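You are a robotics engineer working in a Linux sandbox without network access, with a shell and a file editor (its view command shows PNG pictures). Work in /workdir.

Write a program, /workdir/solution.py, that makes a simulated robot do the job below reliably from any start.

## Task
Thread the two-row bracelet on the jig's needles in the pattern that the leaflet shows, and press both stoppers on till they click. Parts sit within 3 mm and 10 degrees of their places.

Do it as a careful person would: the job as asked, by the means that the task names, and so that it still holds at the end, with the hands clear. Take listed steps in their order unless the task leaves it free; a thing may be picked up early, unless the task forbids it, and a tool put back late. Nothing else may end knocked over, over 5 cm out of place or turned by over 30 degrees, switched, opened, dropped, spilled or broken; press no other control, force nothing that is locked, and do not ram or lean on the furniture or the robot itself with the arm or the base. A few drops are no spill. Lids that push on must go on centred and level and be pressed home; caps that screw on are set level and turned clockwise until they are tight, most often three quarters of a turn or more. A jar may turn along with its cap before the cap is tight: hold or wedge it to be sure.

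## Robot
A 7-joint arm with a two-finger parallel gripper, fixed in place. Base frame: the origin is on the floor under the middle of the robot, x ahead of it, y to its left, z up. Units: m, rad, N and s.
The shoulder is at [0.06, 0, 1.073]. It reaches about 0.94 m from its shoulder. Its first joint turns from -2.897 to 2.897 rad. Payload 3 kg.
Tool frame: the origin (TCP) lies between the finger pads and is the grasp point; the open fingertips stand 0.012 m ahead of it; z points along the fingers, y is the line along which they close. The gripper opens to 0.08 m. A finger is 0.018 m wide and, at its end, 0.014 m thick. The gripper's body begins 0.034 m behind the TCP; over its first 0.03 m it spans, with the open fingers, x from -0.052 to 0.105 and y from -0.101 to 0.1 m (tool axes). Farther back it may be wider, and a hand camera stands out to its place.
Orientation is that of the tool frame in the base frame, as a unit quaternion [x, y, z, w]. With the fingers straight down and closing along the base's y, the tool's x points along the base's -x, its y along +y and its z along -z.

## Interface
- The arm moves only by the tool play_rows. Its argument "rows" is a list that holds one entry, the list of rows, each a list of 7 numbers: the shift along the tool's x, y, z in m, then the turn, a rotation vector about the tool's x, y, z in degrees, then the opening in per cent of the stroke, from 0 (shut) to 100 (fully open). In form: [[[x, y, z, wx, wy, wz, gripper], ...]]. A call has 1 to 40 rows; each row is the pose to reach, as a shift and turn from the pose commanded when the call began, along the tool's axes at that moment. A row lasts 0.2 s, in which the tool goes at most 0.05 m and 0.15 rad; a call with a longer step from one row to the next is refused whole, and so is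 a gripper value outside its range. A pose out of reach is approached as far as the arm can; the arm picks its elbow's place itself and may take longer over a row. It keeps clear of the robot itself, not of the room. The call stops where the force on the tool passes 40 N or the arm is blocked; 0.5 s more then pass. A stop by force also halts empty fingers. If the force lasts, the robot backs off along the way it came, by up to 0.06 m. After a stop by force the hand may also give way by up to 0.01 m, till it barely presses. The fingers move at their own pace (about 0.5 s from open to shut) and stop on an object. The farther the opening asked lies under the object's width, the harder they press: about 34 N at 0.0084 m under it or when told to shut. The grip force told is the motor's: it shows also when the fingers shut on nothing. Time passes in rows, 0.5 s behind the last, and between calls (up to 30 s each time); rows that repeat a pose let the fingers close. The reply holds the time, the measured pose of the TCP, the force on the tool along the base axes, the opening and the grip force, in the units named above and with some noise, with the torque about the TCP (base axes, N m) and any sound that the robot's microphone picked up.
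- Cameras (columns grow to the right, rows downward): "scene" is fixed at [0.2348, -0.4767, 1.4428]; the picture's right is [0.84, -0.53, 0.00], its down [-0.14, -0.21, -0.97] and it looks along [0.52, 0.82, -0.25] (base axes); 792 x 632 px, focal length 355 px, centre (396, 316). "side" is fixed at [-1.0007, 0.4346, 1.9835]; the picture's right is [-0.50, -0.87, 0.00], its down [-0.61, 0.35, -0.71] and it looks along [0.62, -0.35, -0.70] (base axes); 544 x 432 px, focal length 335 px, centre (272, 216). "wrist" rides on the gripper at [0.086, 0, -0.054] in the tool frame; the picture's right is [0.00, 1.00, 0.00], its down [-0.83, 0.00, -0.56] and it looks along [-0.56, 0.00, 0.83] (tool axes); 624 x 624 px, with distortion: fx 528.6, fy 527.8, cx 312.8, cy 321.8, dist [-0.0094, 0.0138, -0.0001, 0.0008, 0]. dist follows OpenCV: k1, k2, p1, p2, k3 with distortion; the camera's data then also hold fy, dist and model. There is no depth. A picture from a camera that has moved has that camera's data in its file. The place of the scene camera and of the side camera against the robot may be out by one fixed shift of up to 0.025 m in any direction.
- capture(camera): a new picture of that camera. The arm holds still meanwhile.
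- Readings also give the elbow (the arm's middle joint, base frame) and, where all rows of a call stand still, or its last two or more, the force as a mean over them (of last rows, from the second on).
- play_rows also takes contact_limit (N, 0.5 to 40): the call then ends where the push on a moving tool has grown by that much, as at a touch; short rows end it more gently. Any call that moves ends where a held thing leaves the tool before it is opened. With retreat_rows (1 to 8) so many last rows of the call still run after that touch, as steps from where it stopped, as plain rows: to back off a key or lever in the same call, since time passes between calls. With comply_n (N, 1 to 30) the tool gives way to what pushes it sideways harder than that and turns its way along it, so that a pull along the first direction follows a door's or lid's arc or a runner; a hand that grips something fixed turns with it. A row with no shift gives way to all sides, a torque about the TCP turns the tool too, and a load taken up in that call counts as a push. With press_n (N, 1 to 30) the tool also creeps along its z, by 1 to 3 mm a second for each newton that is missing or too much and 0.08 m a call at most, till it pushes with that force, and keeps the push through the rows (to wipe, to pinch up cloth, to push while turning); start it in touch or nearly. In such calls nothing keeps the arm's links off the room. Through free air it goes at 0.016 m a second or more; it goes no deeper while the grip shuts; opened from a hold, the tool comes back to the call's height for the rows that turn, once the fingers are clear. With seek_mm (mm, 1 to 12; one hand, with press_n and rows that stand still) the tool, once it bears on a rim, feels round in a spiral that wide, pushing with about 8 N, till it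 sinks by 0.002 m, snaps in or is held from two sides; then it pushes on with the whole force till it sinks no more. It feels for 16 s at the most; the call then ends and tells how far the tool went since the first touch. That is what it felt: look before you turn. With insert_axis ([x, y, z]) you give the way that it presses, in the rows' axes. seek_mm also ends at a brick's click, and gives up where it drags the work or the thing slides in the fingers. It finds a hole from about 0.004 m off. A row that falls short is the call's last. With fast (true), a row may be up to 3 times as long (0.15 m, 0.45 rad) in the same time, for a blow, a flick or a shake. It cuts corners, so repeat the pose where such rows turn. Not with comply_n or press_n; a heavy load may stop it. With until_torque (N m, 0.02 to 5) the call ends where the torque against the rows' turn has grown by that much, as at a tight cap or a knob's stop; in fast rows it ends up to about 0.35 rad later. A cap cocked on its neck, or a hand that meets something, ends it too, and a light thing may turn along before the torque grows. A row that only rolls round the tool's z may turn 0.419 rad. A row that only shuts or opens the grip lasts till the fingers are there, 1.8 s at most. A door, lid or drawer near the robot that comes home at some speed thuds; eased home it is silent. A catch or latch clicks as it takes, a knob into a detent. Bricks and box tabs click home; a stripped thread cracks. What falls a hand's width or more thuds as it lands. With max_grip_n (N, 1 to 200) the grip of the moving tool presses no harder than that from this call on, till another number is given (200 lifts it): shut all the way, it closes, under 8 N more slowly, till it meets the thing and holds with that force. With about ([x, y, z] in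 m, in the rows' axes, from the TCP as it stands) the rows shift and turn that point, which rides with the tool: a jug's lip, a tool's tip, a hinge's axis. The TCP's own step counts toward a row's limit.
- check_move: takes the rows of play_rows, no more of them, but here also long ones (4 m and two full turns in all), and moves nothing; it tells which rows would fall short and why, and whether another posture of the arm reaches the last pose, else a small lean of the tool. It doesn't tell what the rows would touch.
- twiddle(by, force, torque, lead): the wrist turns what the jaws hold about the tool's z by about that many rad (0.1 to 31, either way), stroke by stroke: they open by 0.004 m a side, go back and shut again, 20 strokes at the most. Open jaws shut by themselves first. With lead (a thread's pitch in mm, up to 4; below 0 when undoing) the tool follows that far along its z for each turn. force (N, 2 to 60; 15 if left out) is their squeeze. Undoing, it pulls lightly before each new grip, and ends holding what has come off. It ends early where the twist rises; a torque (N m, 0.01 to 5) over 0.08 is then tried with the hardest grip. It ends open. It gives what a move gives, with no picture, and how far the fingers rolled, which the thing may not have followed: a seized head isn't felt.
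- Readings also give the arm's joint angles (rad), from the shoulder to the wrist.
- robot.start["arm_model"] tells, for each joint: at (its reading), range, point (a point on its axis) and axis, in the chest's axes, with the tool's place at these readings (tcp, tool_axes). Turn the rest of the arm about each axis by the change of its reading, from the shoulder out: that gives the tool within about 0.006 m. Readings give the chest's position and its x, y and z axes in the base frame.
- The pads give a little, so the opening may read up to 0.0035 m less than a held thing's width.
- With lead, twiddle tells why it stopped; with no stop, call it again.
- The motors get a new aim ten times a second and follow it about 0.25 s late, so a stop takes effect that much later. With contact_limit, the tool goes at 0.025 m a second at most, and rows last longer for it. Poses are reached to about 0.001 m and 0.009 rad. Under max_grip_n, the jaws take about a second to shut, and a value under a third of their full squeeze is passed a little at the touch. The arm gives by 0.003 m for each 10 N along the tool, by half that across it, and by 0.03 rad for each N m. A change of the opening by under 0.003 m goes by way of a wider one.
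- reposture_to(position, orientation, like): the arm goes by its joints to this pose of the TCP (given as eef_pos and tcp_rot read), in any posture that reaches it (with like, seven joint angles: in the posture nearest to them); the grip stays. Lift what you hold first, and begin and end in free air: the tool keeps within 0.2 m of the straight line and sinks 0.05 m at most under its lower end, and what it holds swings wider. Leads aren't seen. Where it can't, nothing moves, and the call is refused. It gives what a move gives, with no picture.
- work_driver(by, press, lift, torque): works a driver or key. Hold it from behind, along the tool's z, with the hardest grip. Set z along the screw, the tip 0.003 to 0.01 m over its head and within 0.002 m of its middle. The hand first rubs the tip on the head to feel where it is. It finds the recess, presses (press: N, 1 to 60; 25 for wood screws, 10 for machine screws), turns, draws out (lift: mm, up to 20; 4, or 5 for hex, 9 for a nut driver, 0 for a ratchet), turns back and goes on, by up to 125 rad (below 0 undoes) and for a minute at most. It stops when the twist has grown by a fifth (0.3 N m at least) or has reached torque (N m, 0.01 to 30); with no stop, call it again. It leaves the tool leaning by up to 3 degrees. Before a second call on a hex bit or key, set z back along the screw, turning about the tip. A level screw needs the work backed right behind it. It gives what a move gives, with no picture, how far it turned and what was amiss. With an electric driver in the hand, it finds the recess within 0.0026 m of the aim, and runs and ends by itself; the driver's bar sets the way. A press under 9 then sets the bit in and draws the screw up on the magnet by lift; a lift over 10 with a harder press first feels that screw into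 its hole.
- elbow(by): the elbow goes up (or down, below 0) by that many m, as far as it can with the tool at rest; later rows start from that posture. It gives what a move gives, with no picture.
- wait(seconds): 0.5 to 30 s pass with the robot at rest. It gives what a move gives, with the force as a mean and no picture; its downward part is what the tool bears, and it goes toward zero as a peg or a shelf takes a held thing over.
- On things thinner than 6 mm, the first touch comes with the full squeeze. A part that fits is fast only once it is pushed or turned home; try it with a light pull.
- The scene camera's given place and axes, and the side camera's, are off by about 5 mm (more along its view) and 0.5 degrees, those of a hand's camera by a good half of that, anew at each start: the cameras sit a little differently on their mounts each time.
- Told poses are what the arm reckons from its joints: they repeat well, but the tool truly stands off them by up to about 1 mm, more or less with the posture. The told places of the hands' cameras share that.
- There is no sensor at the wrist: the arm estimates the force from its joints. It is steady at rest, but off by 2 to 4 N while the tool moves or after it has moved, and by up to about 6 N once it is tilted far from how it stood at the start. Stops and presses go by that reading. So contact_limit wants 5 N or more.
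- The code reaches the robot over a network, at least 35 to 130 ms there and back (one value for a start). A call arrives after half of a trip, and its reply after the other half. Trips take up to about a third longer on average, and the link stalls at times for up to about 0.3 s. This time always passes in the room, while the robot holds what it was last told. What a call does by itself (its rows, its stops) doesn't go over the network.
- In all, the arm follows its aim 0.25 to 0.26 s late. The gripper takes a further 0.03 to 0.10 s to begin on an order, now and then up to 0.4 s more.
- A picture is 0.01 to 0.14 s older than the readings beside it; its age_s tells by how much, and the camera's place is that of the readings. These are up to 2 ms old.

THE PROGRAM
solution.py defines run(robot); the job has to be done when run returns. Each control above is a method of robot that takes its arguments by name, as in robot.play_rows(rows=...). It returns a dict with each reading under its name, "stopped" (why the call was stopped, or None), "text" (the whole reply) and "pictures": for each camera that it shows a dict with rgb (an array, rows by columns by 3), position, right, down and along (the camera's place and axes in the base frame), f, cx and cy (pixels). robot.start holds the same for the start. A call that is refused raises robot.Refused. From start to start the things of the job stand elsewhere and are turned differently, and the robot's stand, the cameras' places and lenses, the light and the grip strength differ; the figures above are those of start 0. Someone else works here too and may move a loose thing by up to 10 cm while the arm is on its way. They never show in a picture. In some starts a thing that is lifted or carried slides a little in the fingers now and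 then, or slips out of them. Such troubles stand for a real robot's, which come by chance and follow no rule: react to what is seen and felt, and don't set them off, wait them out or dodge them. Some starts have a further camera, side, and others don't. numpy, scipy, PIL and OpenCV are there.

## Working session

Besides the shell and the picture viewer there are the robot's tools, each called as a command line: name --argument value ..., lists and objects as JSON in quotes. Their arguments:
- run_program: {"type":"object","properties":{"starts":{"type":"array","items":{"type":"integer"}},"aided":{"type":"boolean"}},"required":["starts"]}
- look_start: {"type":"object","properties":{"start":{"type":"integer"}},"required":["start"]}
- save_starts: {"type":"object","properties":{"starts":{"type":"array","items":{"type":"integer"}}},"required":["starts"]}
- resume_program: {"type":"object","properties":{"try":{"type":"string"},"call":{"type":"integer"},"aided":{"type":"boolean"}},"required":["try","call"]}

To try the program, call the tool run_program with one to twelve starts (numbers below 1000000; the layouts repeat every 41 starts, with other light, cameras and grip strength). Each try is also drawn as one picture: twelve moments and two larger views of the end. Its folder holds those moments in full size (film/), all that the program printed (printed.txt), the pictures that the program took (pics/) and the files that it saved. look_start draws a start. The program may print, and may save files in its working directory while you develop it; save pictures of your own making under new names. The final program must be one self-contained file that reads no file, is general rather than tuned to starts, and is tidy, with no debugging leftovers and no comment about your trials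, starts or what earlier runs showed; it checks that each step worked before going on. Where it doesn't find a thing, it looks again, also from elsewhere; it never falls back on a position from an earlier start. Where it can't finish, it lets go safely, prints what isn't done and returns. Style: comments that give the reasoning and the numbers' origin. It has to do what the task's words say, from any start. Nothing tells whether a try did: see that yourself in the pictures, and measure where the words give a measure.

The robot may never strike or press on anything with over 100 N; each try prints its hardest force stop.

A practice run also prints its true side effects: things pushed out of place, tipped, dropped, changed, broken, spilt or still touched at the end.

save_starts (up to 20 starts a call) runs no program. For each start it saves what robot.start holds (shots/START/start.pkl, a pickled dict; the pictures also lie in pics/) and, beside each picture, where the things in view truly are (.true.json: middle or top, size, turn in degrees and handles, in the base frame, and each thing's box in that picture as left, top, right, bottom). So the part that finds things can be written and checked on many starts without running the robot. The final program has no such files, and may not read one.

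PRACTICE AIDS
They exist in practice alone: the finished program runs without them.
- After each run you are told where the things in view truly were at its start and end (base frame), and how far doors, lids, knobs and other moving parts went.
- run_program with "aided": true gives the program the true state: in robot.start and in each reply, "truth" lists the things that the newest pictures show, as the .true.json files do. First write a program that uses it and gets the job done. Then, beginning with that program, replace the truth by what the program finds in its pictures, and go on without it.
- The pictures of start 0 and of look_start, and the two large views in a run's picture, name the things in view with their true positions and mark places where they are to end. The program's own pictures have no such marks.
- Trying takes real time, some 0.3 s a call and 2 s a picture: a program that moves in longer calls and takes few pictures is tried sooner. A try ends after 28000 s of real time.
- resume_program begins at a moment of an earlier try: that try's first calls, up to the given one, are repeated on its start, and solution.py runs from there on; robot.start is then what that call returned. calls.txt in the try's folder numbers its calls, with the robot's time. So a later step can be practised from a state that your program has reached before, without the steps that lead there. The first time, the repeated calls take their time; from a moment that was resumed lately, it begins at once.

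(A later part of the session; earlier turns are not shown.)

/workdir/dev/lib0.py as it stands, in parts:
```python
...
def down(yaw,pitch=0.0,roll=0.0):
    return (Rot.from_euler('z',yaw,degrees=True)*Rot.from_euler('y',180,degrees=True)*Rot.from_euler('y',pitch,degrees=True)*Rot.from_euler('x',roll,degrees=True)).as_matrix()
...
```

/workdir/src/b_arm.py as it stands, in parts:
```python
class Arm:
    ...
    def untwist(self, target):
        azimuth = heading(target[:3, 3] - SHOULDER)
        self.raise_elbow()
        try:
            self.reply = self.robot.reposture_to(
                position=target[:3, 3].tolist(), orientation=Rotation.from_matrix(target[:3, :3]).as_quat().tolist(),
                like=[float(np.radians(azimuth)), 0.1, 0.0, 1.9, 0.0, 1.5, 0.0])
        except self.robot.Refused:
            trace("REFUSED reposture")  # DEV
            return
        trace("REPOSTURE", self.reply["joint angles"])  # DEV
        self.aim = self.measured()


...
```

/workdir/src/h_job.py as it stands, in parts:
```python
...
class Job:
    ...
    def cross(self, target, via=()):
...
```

View /workdir/dev/a.png

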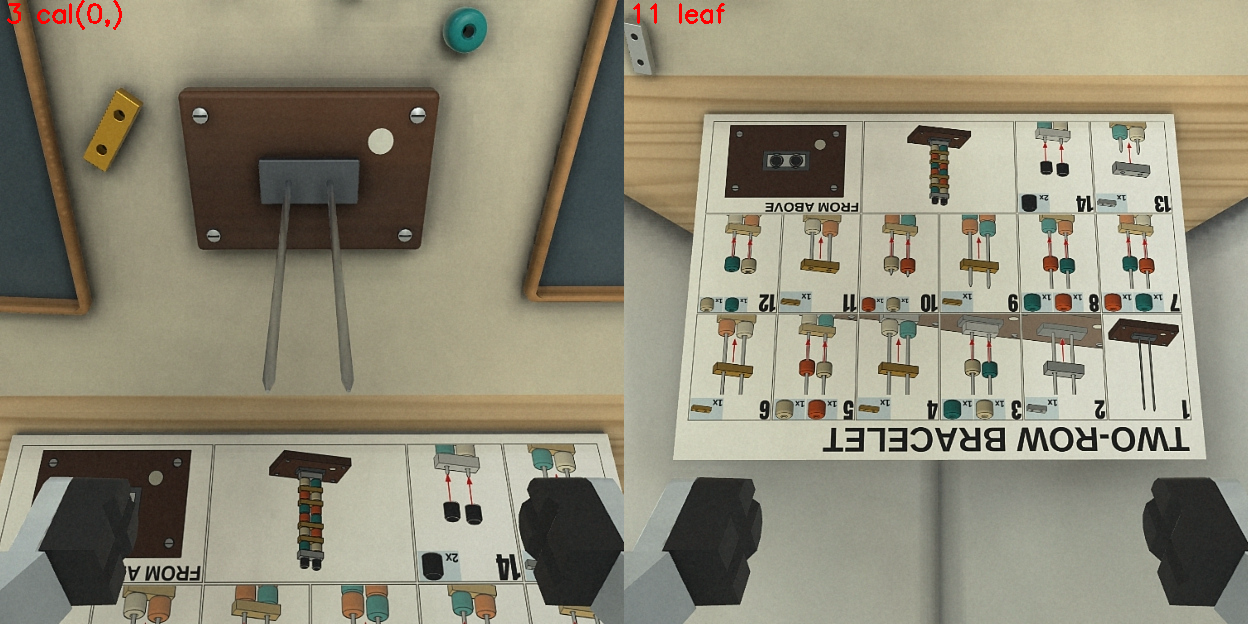

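```bash
cd /workdir && rm -rf dev/src030 && cp -r src dev/src030 && cat > src/a_base.py <<'E'
"""Threads the two-row bracelet that the leaflet shows on the jig's needles and presses both stoppers home.

All seeing is done with the wrist camera: the holes leave under a millimetre of play, and the fixed cameras are known
to 25 mm only. The program finds the jig, calibrates the camera on it, reads the leaflet and maps the parts. Then each
part is looked at from close by, gripped, measured in the fingers, slid on its needle and checked on the stack.

Lengths are in metres and angles in degrees unless noted. A pose is a 4 x 4 matrix, by default in the base frame.
The jig frame stands on the table under the middle of the plate, with x toward the leaflet and y toward the left row.
Sizes and colours of the jig, parts, trays and leaflet are measured from camera pictures of them.
"""
from functools import cached_property

import cv2
import numpy as np
from scipy import ndimage
from scipy.optimize import least_squares
from scipy.spatial.transform import Rotation

MM = 1e-3
UP = np.array([0.0, 0.0, 1.0])

# From the robot's description.
SHOULDER = np.array([0.06, 0.0, 1.073])
STROKE = 80 * MM
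TIP_HALF, TIP_AHEAD = 9 * MM, 12 * MM  # half a finger's width; how far its end stands ahead of the TCP

TABLE_GUESS = 0.74  # sets the scale of the first search only; the fit of the jig gives the true height
PLATE = np.array([80, 120, 14]) * MM
BLOCK = np.array([22, 48, 6]) * MM
# The plate's four screw heads, and the white dot that tells its left from its right.
MARKS = np.array([[-30, 50, 15.4], [-30, -50, 15.4], [30, 50, 15.4], [30, -50, 15.4], [-18, 34, 14.3]]) * MM
MARK_RADII = np.array([4, 4, 4, 4, 6]) * MM
PITCH = 20 * MM  # between the needles, and between a bar's holes
NEEDLE_TIP, STACK_FOOT, STACK_TOP = 171 * MM, 20 * MM, 161 * MM  # heights; the stoppers sit on STACK_TOP


# ---------------------------------------------------------------------------------------------------------------------
# Poses

def turn(axis, degrees):
    return Rotation.from_euler(axis, degrees, degrees=True).as_matrix()


def pose(position=(0, 0, 0), rotation=np.eye(3)):
    out = np.eye(4)
    out[:3, :3], out[:3, 3] = rotation, position
    return out


def inverse(frame):
    return pose(-frame[:3, :3].T @ frame[:3, 3], frame[:3, :3].T)


def apply(frame, points):
    return np.asarray(points) @ frame[:3, :3].T + frame[:3, 3]


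def shifted(frame, shift):
    return pose(frame[:3, 3] + shift, frame[:3, :3])


def raised(frame, height):
    return shifted(frame, height * UP)


def hand(yaw, pitch=0.0):
    """The tool's rotation with the fingers down. It leans only about the closing line, so both tips stay level."""
    return turn("z", yaw) @ turn("y", 180 + pitch)


def level_axes(tool):
    """Axes along the pads, along the closing line and up."""
    return np.c_[np.cross(tool[:3, 1], UP), tool[:3, 1], UP]


def heading(vector):
    return np.degrees(np.arctan2(vector[1], vector[0]))


def wrap(degrees, period=360):
    return (degrees + period / 2) % period - period / 2


def split_yaw(frame):
    """A tool pose's yaw and its remaining lean. The yaw is counted about the middle of the last joint's range, which
    lies 45 degrees from the arm's plane, so that a turn from one yaw to another never crosses that joint's end."""
    quat = Rotation.from_matrix(frame[:3, :3] @ hand(0).T).as_quat()
    middle = heading(frame[:3, 3]) + 45
    yaw = middle + wrap(2 * np.degrees(np.arctan2(quat[2], quat[3])) - middle)
    return yaw, Rotation.from_matrix(hand(yaw).T @ frame[:3, :3]).as_rotvec()


def between(start, end, stride):
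    """Poses along a straight line, at most `stride` and 0.125 rad apart (a row may turn 0.15 rad)."""
    (yaw0, lean0), (yaw1, lean1) = split_yaw(start), split_yaw(end)
    angle = np.hypot(np.radians(yaw1 - yaw0), np.linalg.norm(lean1 - lean0))
    count = int(max(1, np.ceil(np.linalg.norm(end[:3, 3] - start[:3, 3]) / stride), np.ceil(angle / 0.125)))
    return [pose(start[:3, 3] + t * (end[:3, 3] - start[:3, 3]),
                 hand(yaw0 + t * (yaw1 - yaw0)) @ Rotation.from_rotvec(lean0 + t * (lean1 - lean0)).as_matrix())
            for t in np.arange(1, count + 1) / count]


# ---------------------------------------------------------------------------------------------------------------------
# Pictures

def edge_field(rgb, blur, floor):
    """Per pixel, the edge direction as cosine and sine of twice its angle (so either side may be the brighter one),
    and the edge's strength. Gradients are taken relative to the local brightness, which cancels light and colour
    cast; those under `floor` count as grain and fade out."""
    smooth, level = cv2.GaussianBlur(rgb, (0, 0), blur), 8 * (cv2.GaussianBlur(rgb, (0, 0), 6) + 12)
    du, dv = cv2.Sobel(smooth, -1, 1, 0) / level, cv2.Sobel(smooth, -1, 0, 1) / level
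    uu, vv, uv = (du * du).sum(-1), (dv * dv).sum(-1), (du * dv).sum(-1)
    power = uu + vv + floor ** 2
    return np.dstack([(uu - vv) / power, 2 * uv / power, (power / floor ** 2) ** 0.25])


def tint(rgb, white):
    """Red over green, green over blue and brightness, as logarithms against a pale surface in the same light."""
    log = np.log((rgb + 4) / (white + 4))
    return np.stack([log[..., 0] - log[..., 1], log[..., 1] - log[..., 2], log.mean(-1)], -1)


def colour_gap(colour, sample):
    """Brightness counts little, since shadows change it and leave the hue."""
    return np.linalg.norm((colour - sample) * [1, 1, 0.3])


def nearest_colour(colour, palette):
    return min(palette, key=lambda kind: colour_gap(colour, palette[kind]))


class View:
    """A picture with its camera model and a mask of the pixels that nothing known covers.
    `fix` is how the camera truly sits against its told pose."""

    def __init__(self, picture, fix):
        self.rgb = np.asarray(picture["rgb"], np.float32)
        axes = np.array([picture["right"], picture["down"], picture["along"]], float).T
        self.told = pose(picture["position"], Rotation.from_matrix(axes).as_matrix())
        self.frame = self.told @ fix
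        self.lens = np.array([[picture["f"], 0, picture["cx"]],
                              [0, picture.get("fy", picture["f"]), picture["cy"]], [0, 0, 1.0]])
        self.dist = np.array(picture.get("dist", np.zeros(5)), float)
        self.open = np.pad(np.ones(np.subtract(self.rgb.shape[:2], 4), np.float32), 2)

    @cached_property
    def edges(self):
        return edge_field(self.rgb, 1.1, 0.03)

    def cover(self, points, margin):
        """Masks the convex body with these corners, and `margin` pixels round it."""
        local = apply(inverse(self.frame), points)
        if (local[:, 2] > 0.01).any():
            hull = cv2.convexHull(self.pixels(local).astype(np.int32))
            cv2.fillConvexPoly(self.open, hull, 0)
            cv2.polylines(self.open, [hull], True, 0, 2 * margin + 1)

    def free(self, pixels):
        return self.sample(pixels.reshape(-1, *pixels.shape[-2:]), self.open).reshape(pixels.shape[:-1])

    def pixels(self, local):
        """OpenCV's lens model, for points in the camera's frame. Points far outside the picture are clipped."""
        depth = np.maximum(local[..., 2], 1e-3)
        x, y = np.clip(local[..., 0] / depth, -1.5, 1.5), np.clip(local[..., 1] / depth, -1.5, 1.5)
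        k1, k2, p1, p2, k3 = self.dist
        r2 = x * x + y * y
        gain = 1 + r2 * (k1 + r2 * (k2 + r2 * k3))
        u = x * gain + 2 * p1 * x * y + p2 * (r2 + 2 * x * x)
        v = y * gain + p1 * (r2 + 2 * y * y) + 2 * p2 * x * y
        return np.stack([u * self.lens[0, 0] + self.lens[0, 2], v * self.lens[1, 1] + self.lens[1, 2]], -1)

    def project(self, points):
        return self.pixels(apply(inverse(self.frame), points))

    def on_level(self, pixel, height):
        """Where a pixel's ray meets the level plane at this height."""
        flat = cv2.undistortPoints(np.asarray(pixel, float).reshape(1, 1, 2), self.lens, self.dist)
        ray, eye = self.frame[:3, :3] @ np.r_[flat.ravel(), 1], self.frame[:3, 3]
        return eye + ray * (height - eye[2]) / ray[2]

    def sample(self, pixels, image=None):
        image = self.rgb if image is None else image
        grid = np.asarray(pixels, np.float32)
        return cv2.remap(image, grid[..., 0], grid[..., 1], cv2.INTER_LINEAR, borderMode=cv2.BORDER_REPLICATE)

    def flatten(self, frame, xs, ys):
        """The xy plane of `frame` without perspective (rows along xs), and which of its points are in the picture."""
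        grid = np.stack([*np.meshgrid(xs, ys, indexing="ij"), np.zeros((len(xs), len(ys)))], -1)
        pixels = self.project(apply(frame, grid))
        return self.sample(pixels), ((pixels >= 0) & (pixels <= np.subtract(self.rgb.shape[1::-1], 1))).all(-1)


# ---------------------------------------------------------------------------------------------------------------------
# The jig

def jig_template(yaw, step):
    """The jig from above: pale mat, brown plate, grey block and bright marks."""
    ticks = np.arange(-78 * MM, 78.1 * MM, step / 2)
    grid = np.stack([*np.meshgrid(ticks, ticks, indexing="ij")], -1) @ turn("z", yaw)[:2, :2]
    image = np.full(grid.shape[:2] + (3,), (185, 175, 150), np.float32)
    image[(abs(grid) < PLATE[:2] / 2).all(-1)] = (85, 55, 42)
    image[(abs(grid) < BLOCK[:2] / 2).all(-1)] = (95, 98, 105)
    for mark, radius in zip(MARKS, MARK_RADII):
        image[np.linalg.norm(grid - mark[:2], axis=-1) < radius] = (190, 188, 180)
    return cv2.GaussianBlur(image, (0, 0), 1.5)[::2, ::2]


def tones(rgb):
    """Brightness and redness as logarithms, so that the light only adds a constant, which correlation ignores."""
    log = np.log(rgb + 8)
    return np.dstack([log.mean(-1), 3 * (log[..., 0] - log[..., 1])]).astype(np.float32)


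def mark_pixels(view, jig):
    """The pixel of each mark's middle, sought within 6 mm of where `jig` puts it; NaN where it does not show."""
    found = np.full((len(MARKS), 2), np.nan)
    step = 0.25 * MM
    ticks = np.arange(-11 * MM, 11.1 * MM, step)
    distance = np.hypot(*np.meshgrid(ticks, ticks))
    for index, (mark, radius) in enumerate(zip(MARKS, MARK_RADII)):
        patch, seen = view.flatten(jig @ pose(mark), ticks, ticks)
        blue = patch[..., 2]  # the brown plate is darkest in blue
        ground = np.percentile(blue, 30)
        disc, ring = distance < radius, (distance >= radius) & (distance < radius + 2 * MM)
        kernel = (disc / disc.sum() - ring / ring.sum()).astype(np.float32)
        score = cv2.filter2D(np.minimum(blue / ground, 2.2), -1, kernel, borderType=cv2.BORDER_REPLICATE)
        score[distance > 6 * MM] = 0
        row, column = np.unravel_index(score.argmax(), score.shape)
        near = np.hypot(*np.meshgrid(ticks - ticks[column], ticks - ticks[row])) < radius + 1.5 * MM
        if score.max() < 0.5 or not seen[near].all():
            continue
        # The hull of the bright pixels closes a screw's slot; its area has to be about that of the mark.
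        level = (ground + np.percentile(blue[near], 80)) / 2
        moments = cv2.moments(cv2.convexHull(cv2.findNonZero(((blue > level) & near).astype(np.uint8))))
        if 0.6 < moments["m00"] * step ** 2 / (np.pi * radius ** 2) < 1.5:
            centre = ticks[0] + np.array([moments["m01"], moments["m10"]]) / moments["m00"] * step
            found[index] = view.project(apply(jig, mark + [*centre, 0]))
    return found


def fit_jig(sightings, jig, with_camera):
    """Fits the level jig, and if asked the camera's seat, to marks seen in several views.
    Returns the jig, the camera's fix and the remaining error in pixels."""
    def unpack(x):
        fix = pose(x[4:7], Rotation.from_rotvec(x[7:]).as_matrix()) if with_camera else None
        return jig @ pose(x[:3], turn("z", np.degrees(x[3]))), fix

    def misses(x):
        frame, fix = unpack(x)
        out = []
        for view, marks in sightings:
            camera = view.told @ fix if with_camera else view.frame
            out.append((view.pixels(apply(inverse(camera) @ frame, MARKS)) - marks)[~np.isnan(marks)])
        # The seat is told to within about 4 mm and 0.008 rad; that is weighed against 0.4 px for a mark.
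        return np.concatenate(out + [0.4 * x[4:7] / (4 * MM), 0.4 * x[7:] / 0.008])

    fit = least_squares(misses, np.zeros(10 if with_camera else 4), x_scale=MM, loss="soft_l1", f_scale=0.7)
    return *unpack(fit.x), float(np.sqrt(np.mean(fit.fun ** 2)))


def spot_jig(view):
    """The jig's pose if it is in this view. The template proposes places, and the marks have to confirm one."""
    step = 2 * MM
    middle = view.on_level([312, 260], TABLE_GUESS)  # the middle of what the fingers leave of the picture
    ticks = np.arange(-0.4, 0.4, step)
    flat, seen = view.flatten(pose([*middle[:2], TABLE_GUESS + PLATE[2]]), ticks, ticks)
    image = tones(cv2.GaussianBlur(flat, (0, 0), 0.7))
    half = 39  # of the template's width, in steps
    whole = cv2.erode(seen.astype(np.uint8), np.ones((61, 61), np.uint8))[half:-half, half:-half]
    yaws = np.arange(0, 360, 5)
    scores = np.array([cv2.matchTemplate(image, tones(jig_template(yaw, step)), cv2.TM_CCOEFF_NORMED) * whole
                       for yaw in yaws])
    top = scores.max(0)
    peaks = np.argwhere((top == ndimage.maximum_filter(top, 25)) & (top > 0.55))
    for row, column in sorted(peaks, key=lambda peak: -top[tuple(peak)])[:4]:
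        place = [middle[0] + ticks[row + half], middle[1] + ticks[column + half], TABLE_GUESS]
        for yaw in yaws[scores[:, row, column].argmax()] + np.array([0, 180]):  # only the dot tells these apart
            jig = pose(place, turn("z", yaw))
            marks = mark_pixels(view, jig)
            if np.isfinite(marks[4, 0]) and np.isfinite(marks[:, 0]).sum() >= 4:
                jig, _, miss = fit_jig([(view, marks)], jig, False)
                if miss < 1.5:
                    return jig
    return None
E
cat > src/b_see.py <<'E'


# ---------------------------------------------------------------------------------------------------------------------
# Parts and their outlines. A part's z runs along its hole, a bar's x along its length.

def lathe(profile):
    """Points of a round body, from (radius, height) pairs in mm."""
    angles = np.arange(32) * np.pi / 16
    return np.array([[r * np.cos(a), r * np.sin(a), z] for r, z in profile for a in angles]) * MM


def corners(size):
    return np.array([[x, y, z] for x in (-0.5, 0.5) for y in (-0.5, 0.5) for z in (-0.5, 0.5)]) * size


BARS = ("spacer", "end")
BEADS = {"cream", "orange", "teal", "blue", "pink"}
BEAD_SIZE = np.array([17, 17, 14.85]) * MM  # the height is what a bead adds to the stack
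BEAD_HULL = lathe([(4.85 + 3.6 * np.cos(a), side * (4.4 + 3.3 * np.sin(a)))
                   for a in np.linspace(0, np.pi / 2, 6) for side in (-1, 1)])
BEAD_RIM = (2.2 * MM, 6.85 * MM)  # radius and height of the hole's visible rim
SIZE = {"spacer": np.array([39, 12, 8]) * MM, "end": np.array([39, 14, 10]) * MM,
        "stopper": np.array([14, 14, 14]) * MM}
BEVEL = np.array([0.25, 0.15, 0.5]) * MM  # a bar's rounded edges make it look this much smaller
HULL = {"spacer": corners(SIZE["spacer"] - BEVEL), "end": corners(SIZE["end"] - BEVEL),
        "stopper": lathe([(6.2, -7), (7, -6), (7, 5), (5.6, 7)])}  # a stopper's hole is at its lower end only
RIM = {"spacer": (2.35 * MM, 3.8 * MM), "end": (2.35 * MM, 4.8 * MM), "stopper": (2.8 * MM, 6.8 * MM)}
# Tints against the table mat. Blue and pink beads and the plate are listed so that they are not taken for parts.
COLOURS = {"end": (-0.05, -0.11, 0.0), "spacer": (0.22, 0.85, -0.35), "stopper": (-0.06, -0.15, -1.35),
           "cream": (0.02, 0.08, 0.15), "orange": (0.75, 0.71, -0.58), "teal": (-1.09, -0.11, -0.65),
           "blue": (-0.43, -1.01, -0.76), "pink": (0.61, -0.39, -0.1), "plate": (0.21, 0.05, -1.0)}
OUTLINE = 64  # points round a part's silhouette
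DOUBT = 0.015  # a pull toward the expected pose, just strong enough to decide where the edges say nothing


class Part:
    """A part and its pose. `support` and `bore` tell how well silhouette and holes matched the picture's edges
    (1 is perfect), `distance` from how far it was seen, `failures` how often it has been tried for."""

    def __init__(self, kind, frame):
        self.kind, self.frame = kind, frame
        self.size, self.hull = SIZE.get(kind, BEAD_SIZE), HULL.get(kind, BEAD_HULL)
        self.holes = [-PITCH / 2, PITCH / 2] if kind in BARS else [0.0]
        self.rim = RIM.get(kind, BEAD_RIM)
        self.support, self.bore, self.distance, self.failures = 0.0, 0.0, np.inf, 0

    def copy(self):
        return Part(self.kind, self.frame.copy())

    @property
    def at(self):
        return self.frame[:3, 3]

    @property
    def upright(self):
        """Beads and bars may have either face up, a stopper only its closed end."""
        return (self.frame[2, 2] if self.kind == "stopper" else abs(self.frame[2, 2])) > 0.999

    @property
    def trusted(self):
        """Whether it may go straight on a needle. Other parts are first set down in the open and looked at anew."""
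        return self.upright and self.failures <= 3

    @property
    def height(self):
        return self.size[2] if abs(self.frame[2, 2]) > 0.999 else np.ptp(self.hull @ self.frame[2, :3])

    def outline(self, view):
        """Points along the silhouette and then the visible hole rims, in the part's frame, and for each point a
        second one a little farther along, which gives the edge's direction."""
        pixels = view.project(apply(self.frame, self.hull)).astype(np.float32)
        order = cv2.convexHull(pixels, returnPoints=False).ravel()
        ring = np.append(order, order[0])
        run = np.r_[0, np.cumsum(np.linalg.norm(np.diff(pixels[ring], axis=0), axis=1) + 1e-6)]
        places = (np.arange(OUTLINE) + 0.5) / OUTLINE * run[-1]
        points = np.stack([np.interp(places, run, c) for c in self.hull[ring].T], -1)
        ahead = np.stack([np.interp((places + run[-1] / 400) % run[-1], run, c) for c in self.hull[ring].T], -1)
        eye = apply(inverse(self.frame), view.frame[:3, 3])
        facing = -eye[2] if self.kind == "stopper" else abs(eye[2])
        angles, radius, level = np.arange(16) * np.pi / 8, self.rim[0], np.full(16, np.sign(eye[2]) * self.rim[1])
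        for x in self.holes if facing > 0.3 * np.linalg.norm(eye) else []:  # a rim seen flatter is just a line
            rims = [np.c_[x + radius * np.cos(a), radius * np.sin(a), level] for a in (angles, angles + 0.05)]
            points, ahead = np.r_[points, rims[0]], np.r_[ahead, rims[1]]
        return points, ahead


def agreement(view, outline, frames):
    """For each pose and outline point: how well the picture's edge runs along it (-1 to 1), and how strong it is."""
    camera = inverse(view.frame) @ frames
    here, ahead = (view.pixels(points @ camera[:, :3, :3].transpose(0, 2, 1) + camera[:, None, :3, 3])
                   for points in outline)
    du, dv = np.moveaxis(ahead - here, -1, 0)
    field = view.sample(here, view.edges)
    along = (field[..., 0] * (dv * dv - du * du) - field[..., 1] * 2 * du * dv) / (du * du + dv * dv + 1e-12)
    return along * view.free(here), field[..., 2]


def settle(view, part, spread, axes, tries=400, doubt=0.0):
    """Moves the part till its outline lies on the picture's edges. `spread` is how uncertain its three shifts and
    three turns (rad) about `axes` are; zero holds one fixed. Poses are drawn at random and the draw narrows on the
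    best twelve, which gets past the false edges of shadows and highlights."""
    dice = np.random.default_rng(0)
    spread = np.asarray(spread, float)
    start, used = part.frame, spread > 0
    mean, root = np.zeros(used.sum()), np.eye(used.sum())
    weights = np.linspace(1, 0.1, 12) ** 2
    for count in (tries, tries // 2, 100, 100, 100, 100):
        draws = mean + dice.standard_normal((count, len(mean))) @ root.T
        six = np.zeros((count, 6))
        six[:, used] = draws * spread[used]
        frames = np.tile(start, (count, 1, 1))
        frames[:, :3, 3] += six[:, :3] @ axes.T
        frames[:, :3, :3] = Rotation.from_rotvec(six[:, 3:] @ axes.T).as_matrix() @ start[:3, :3]
        along, strength = agreement(view, part.outline(view), frames)
        best = np.argsort(doubt * (draws ** 2).sum(1) - (along * strength).mean(1))[:len(weights)]
        mean = np.average(draws[best], 0, weights)
        scatter = np.atleast_2d(np.cov(draws[best].T, aweights=weights))
        root = np.linalg.cholesky(1.3 * scatter + 1e-6 * np.eye(len(mean)))  # widened, or it would narrow too soon
        part.frame = frames[best[0]]
    seen = view.free(view.project(apply(part.frame, part.outline(view)[0])))
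    along = agreement(view, part.outline(view), part.frame[None])[0][0]
    part.support = along[:OUTLINE].sum() / max(seen[:OUTLINE].sum(), 24)  # a mostly hidden part cannot score high
    part.bore = along[OUTLINE:].mean() if len(along) > OUTLINE else 0.0
    return part


def shade(view, part):
    """The part's colour, taken between its middle (the hole) and its edge."""
    rim = view.project(apply(part.frame, part.outline(view)[0][:OUTLINE]))
    middle = rim.mean(0)
    inner = np.stack([middle + (rim - middle) * share for share in (0.5, 0.62, 0.74)])
    colours = view.sample(inner)[view.free(inner) > 0]
    return np.median(colours, 0) if len(colours) else np.ones(3)


def candidates(view, jig):
    """Places where the table shows a ring or a rectangle of a part's size: (is a bar, x, y, yaw, score) in the jig
    frame. The table is flattened at 1 mm a pixel, at about the height of the parts' widest outline."""
    middle = apply(inverse(jig), view.on_level([312, 280], jig[2, 3]))
    xs, ys = np.arange(-0.215, 0.26, MM), middle[1] + np.arange(-0.26, 0.26, MM)
    flat, _ = view.flatten(jig @ pose([0, 0, 9 * MM]), xs, ys)
    field = cv2.GaussianBlur(edge_field(flat, 1.0, 0.04)[..., :2], (0, 0), 1.0)

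    def response(points, normals):
        total = 0
        for channel, weights in enumerate((np.cos(2 * normals), np.sin(2 * normals))):
            kernel = np.zeros((49, 49), np.float32)
            np.add.at(kernel, tuple(np.round(points[:, ::-1] + 24).astype(int).T), weights / len(points))
            total = total + cv2.filter2D(field[..., channel], -1, kernel)
        return total

    # Stopper, bead and bar, each a little over its size, as a slanting view adds some of the side.
    angles = np.arange(60) * np.pi / 30
    rounds = [response(radius * np.c_[np.cos(angles), np.sin(angles)], angles) for radius in (7.5, 9.5)]
    flanks = [[u, v] for u in range(-18, 19) for v in (-7, 7)]
    ends = [[u, v] for u in (-20, 20) for v in np.arange(-5, 5.1, 0.5)]
    facing = np.r_[np.full(len(flanks), np.pi / 2), np.zeros(len(ends))]
    slants = np.arange(0, 180, 10)
    bars = [response(np.array(flanks + ends) @ turn("z", a)[:2, :2].T, facing + np.radians(a)) for a in slants]
    found = []
    for maps, is_bar in ((np.array(rounds), False), (np.array(bars), True)):
        top = maps.max(0)
        for row, column in zip(*np.nonzero((top == ndimage.maximum_filter(top, 13)) & (top > 0.45))):
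            yaw = 90 - slants[maps[:, row, column].argmax()] if is_bar else 0
            found.append((is_bar, xs[row], ys[column], yaw, top[row, column]))
    return found
E
rm src/c_see.py; grep -n "on_level\|small_pose\|\.rays\|\.inside\|settle(" src/*.py | grep -v "^src/a_base\|^src/b_see"
```

```text
src/f_find.py:14:        part.at[:] = view.on_level([view.project(part.at)], room.floor(part.at) + part.height / 2)[0]
src/f_find.py:15:        settle(view, part, [1.5 * MM, 1.5 * MM, 0, *turns], turn("z", heading(part.frame[:3, 2])), 200, DOUBT * (tilt > 0))
src/h_job.py:168:        seen = settle(view, grasp.part.copy(), [0, MM, 1.2 * MM, 0, 0, 0], level_axes(view.tool), doubt=DOUBT)
src/h_job.py:193:            settle(view, held, [1.2 * MM, 0.3 * MM, 0, 0, 0, 0.08 * (grasp.width > 30 * MM)], axes)
src/h_job.py:195:            settle(view, held, [0, 0.3 * MM * (held.kind in BEADS), 2 * MM, 0, 0, 0], axes, doubt=DOUBT)
src/h_job.py:272:        now = inverse(view.tool) @ settle(view, Part(held.kind, view.tool @ held.frame), spread, level_axes(view.tool), doubt=DOUBT).frame
src/h_job.py:358:            settle(view, part, [0, 0.5 * MM, 1.2 * MM, 0, 0, 0], room.jig[:3, :3], doubt=DOUBT)
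```

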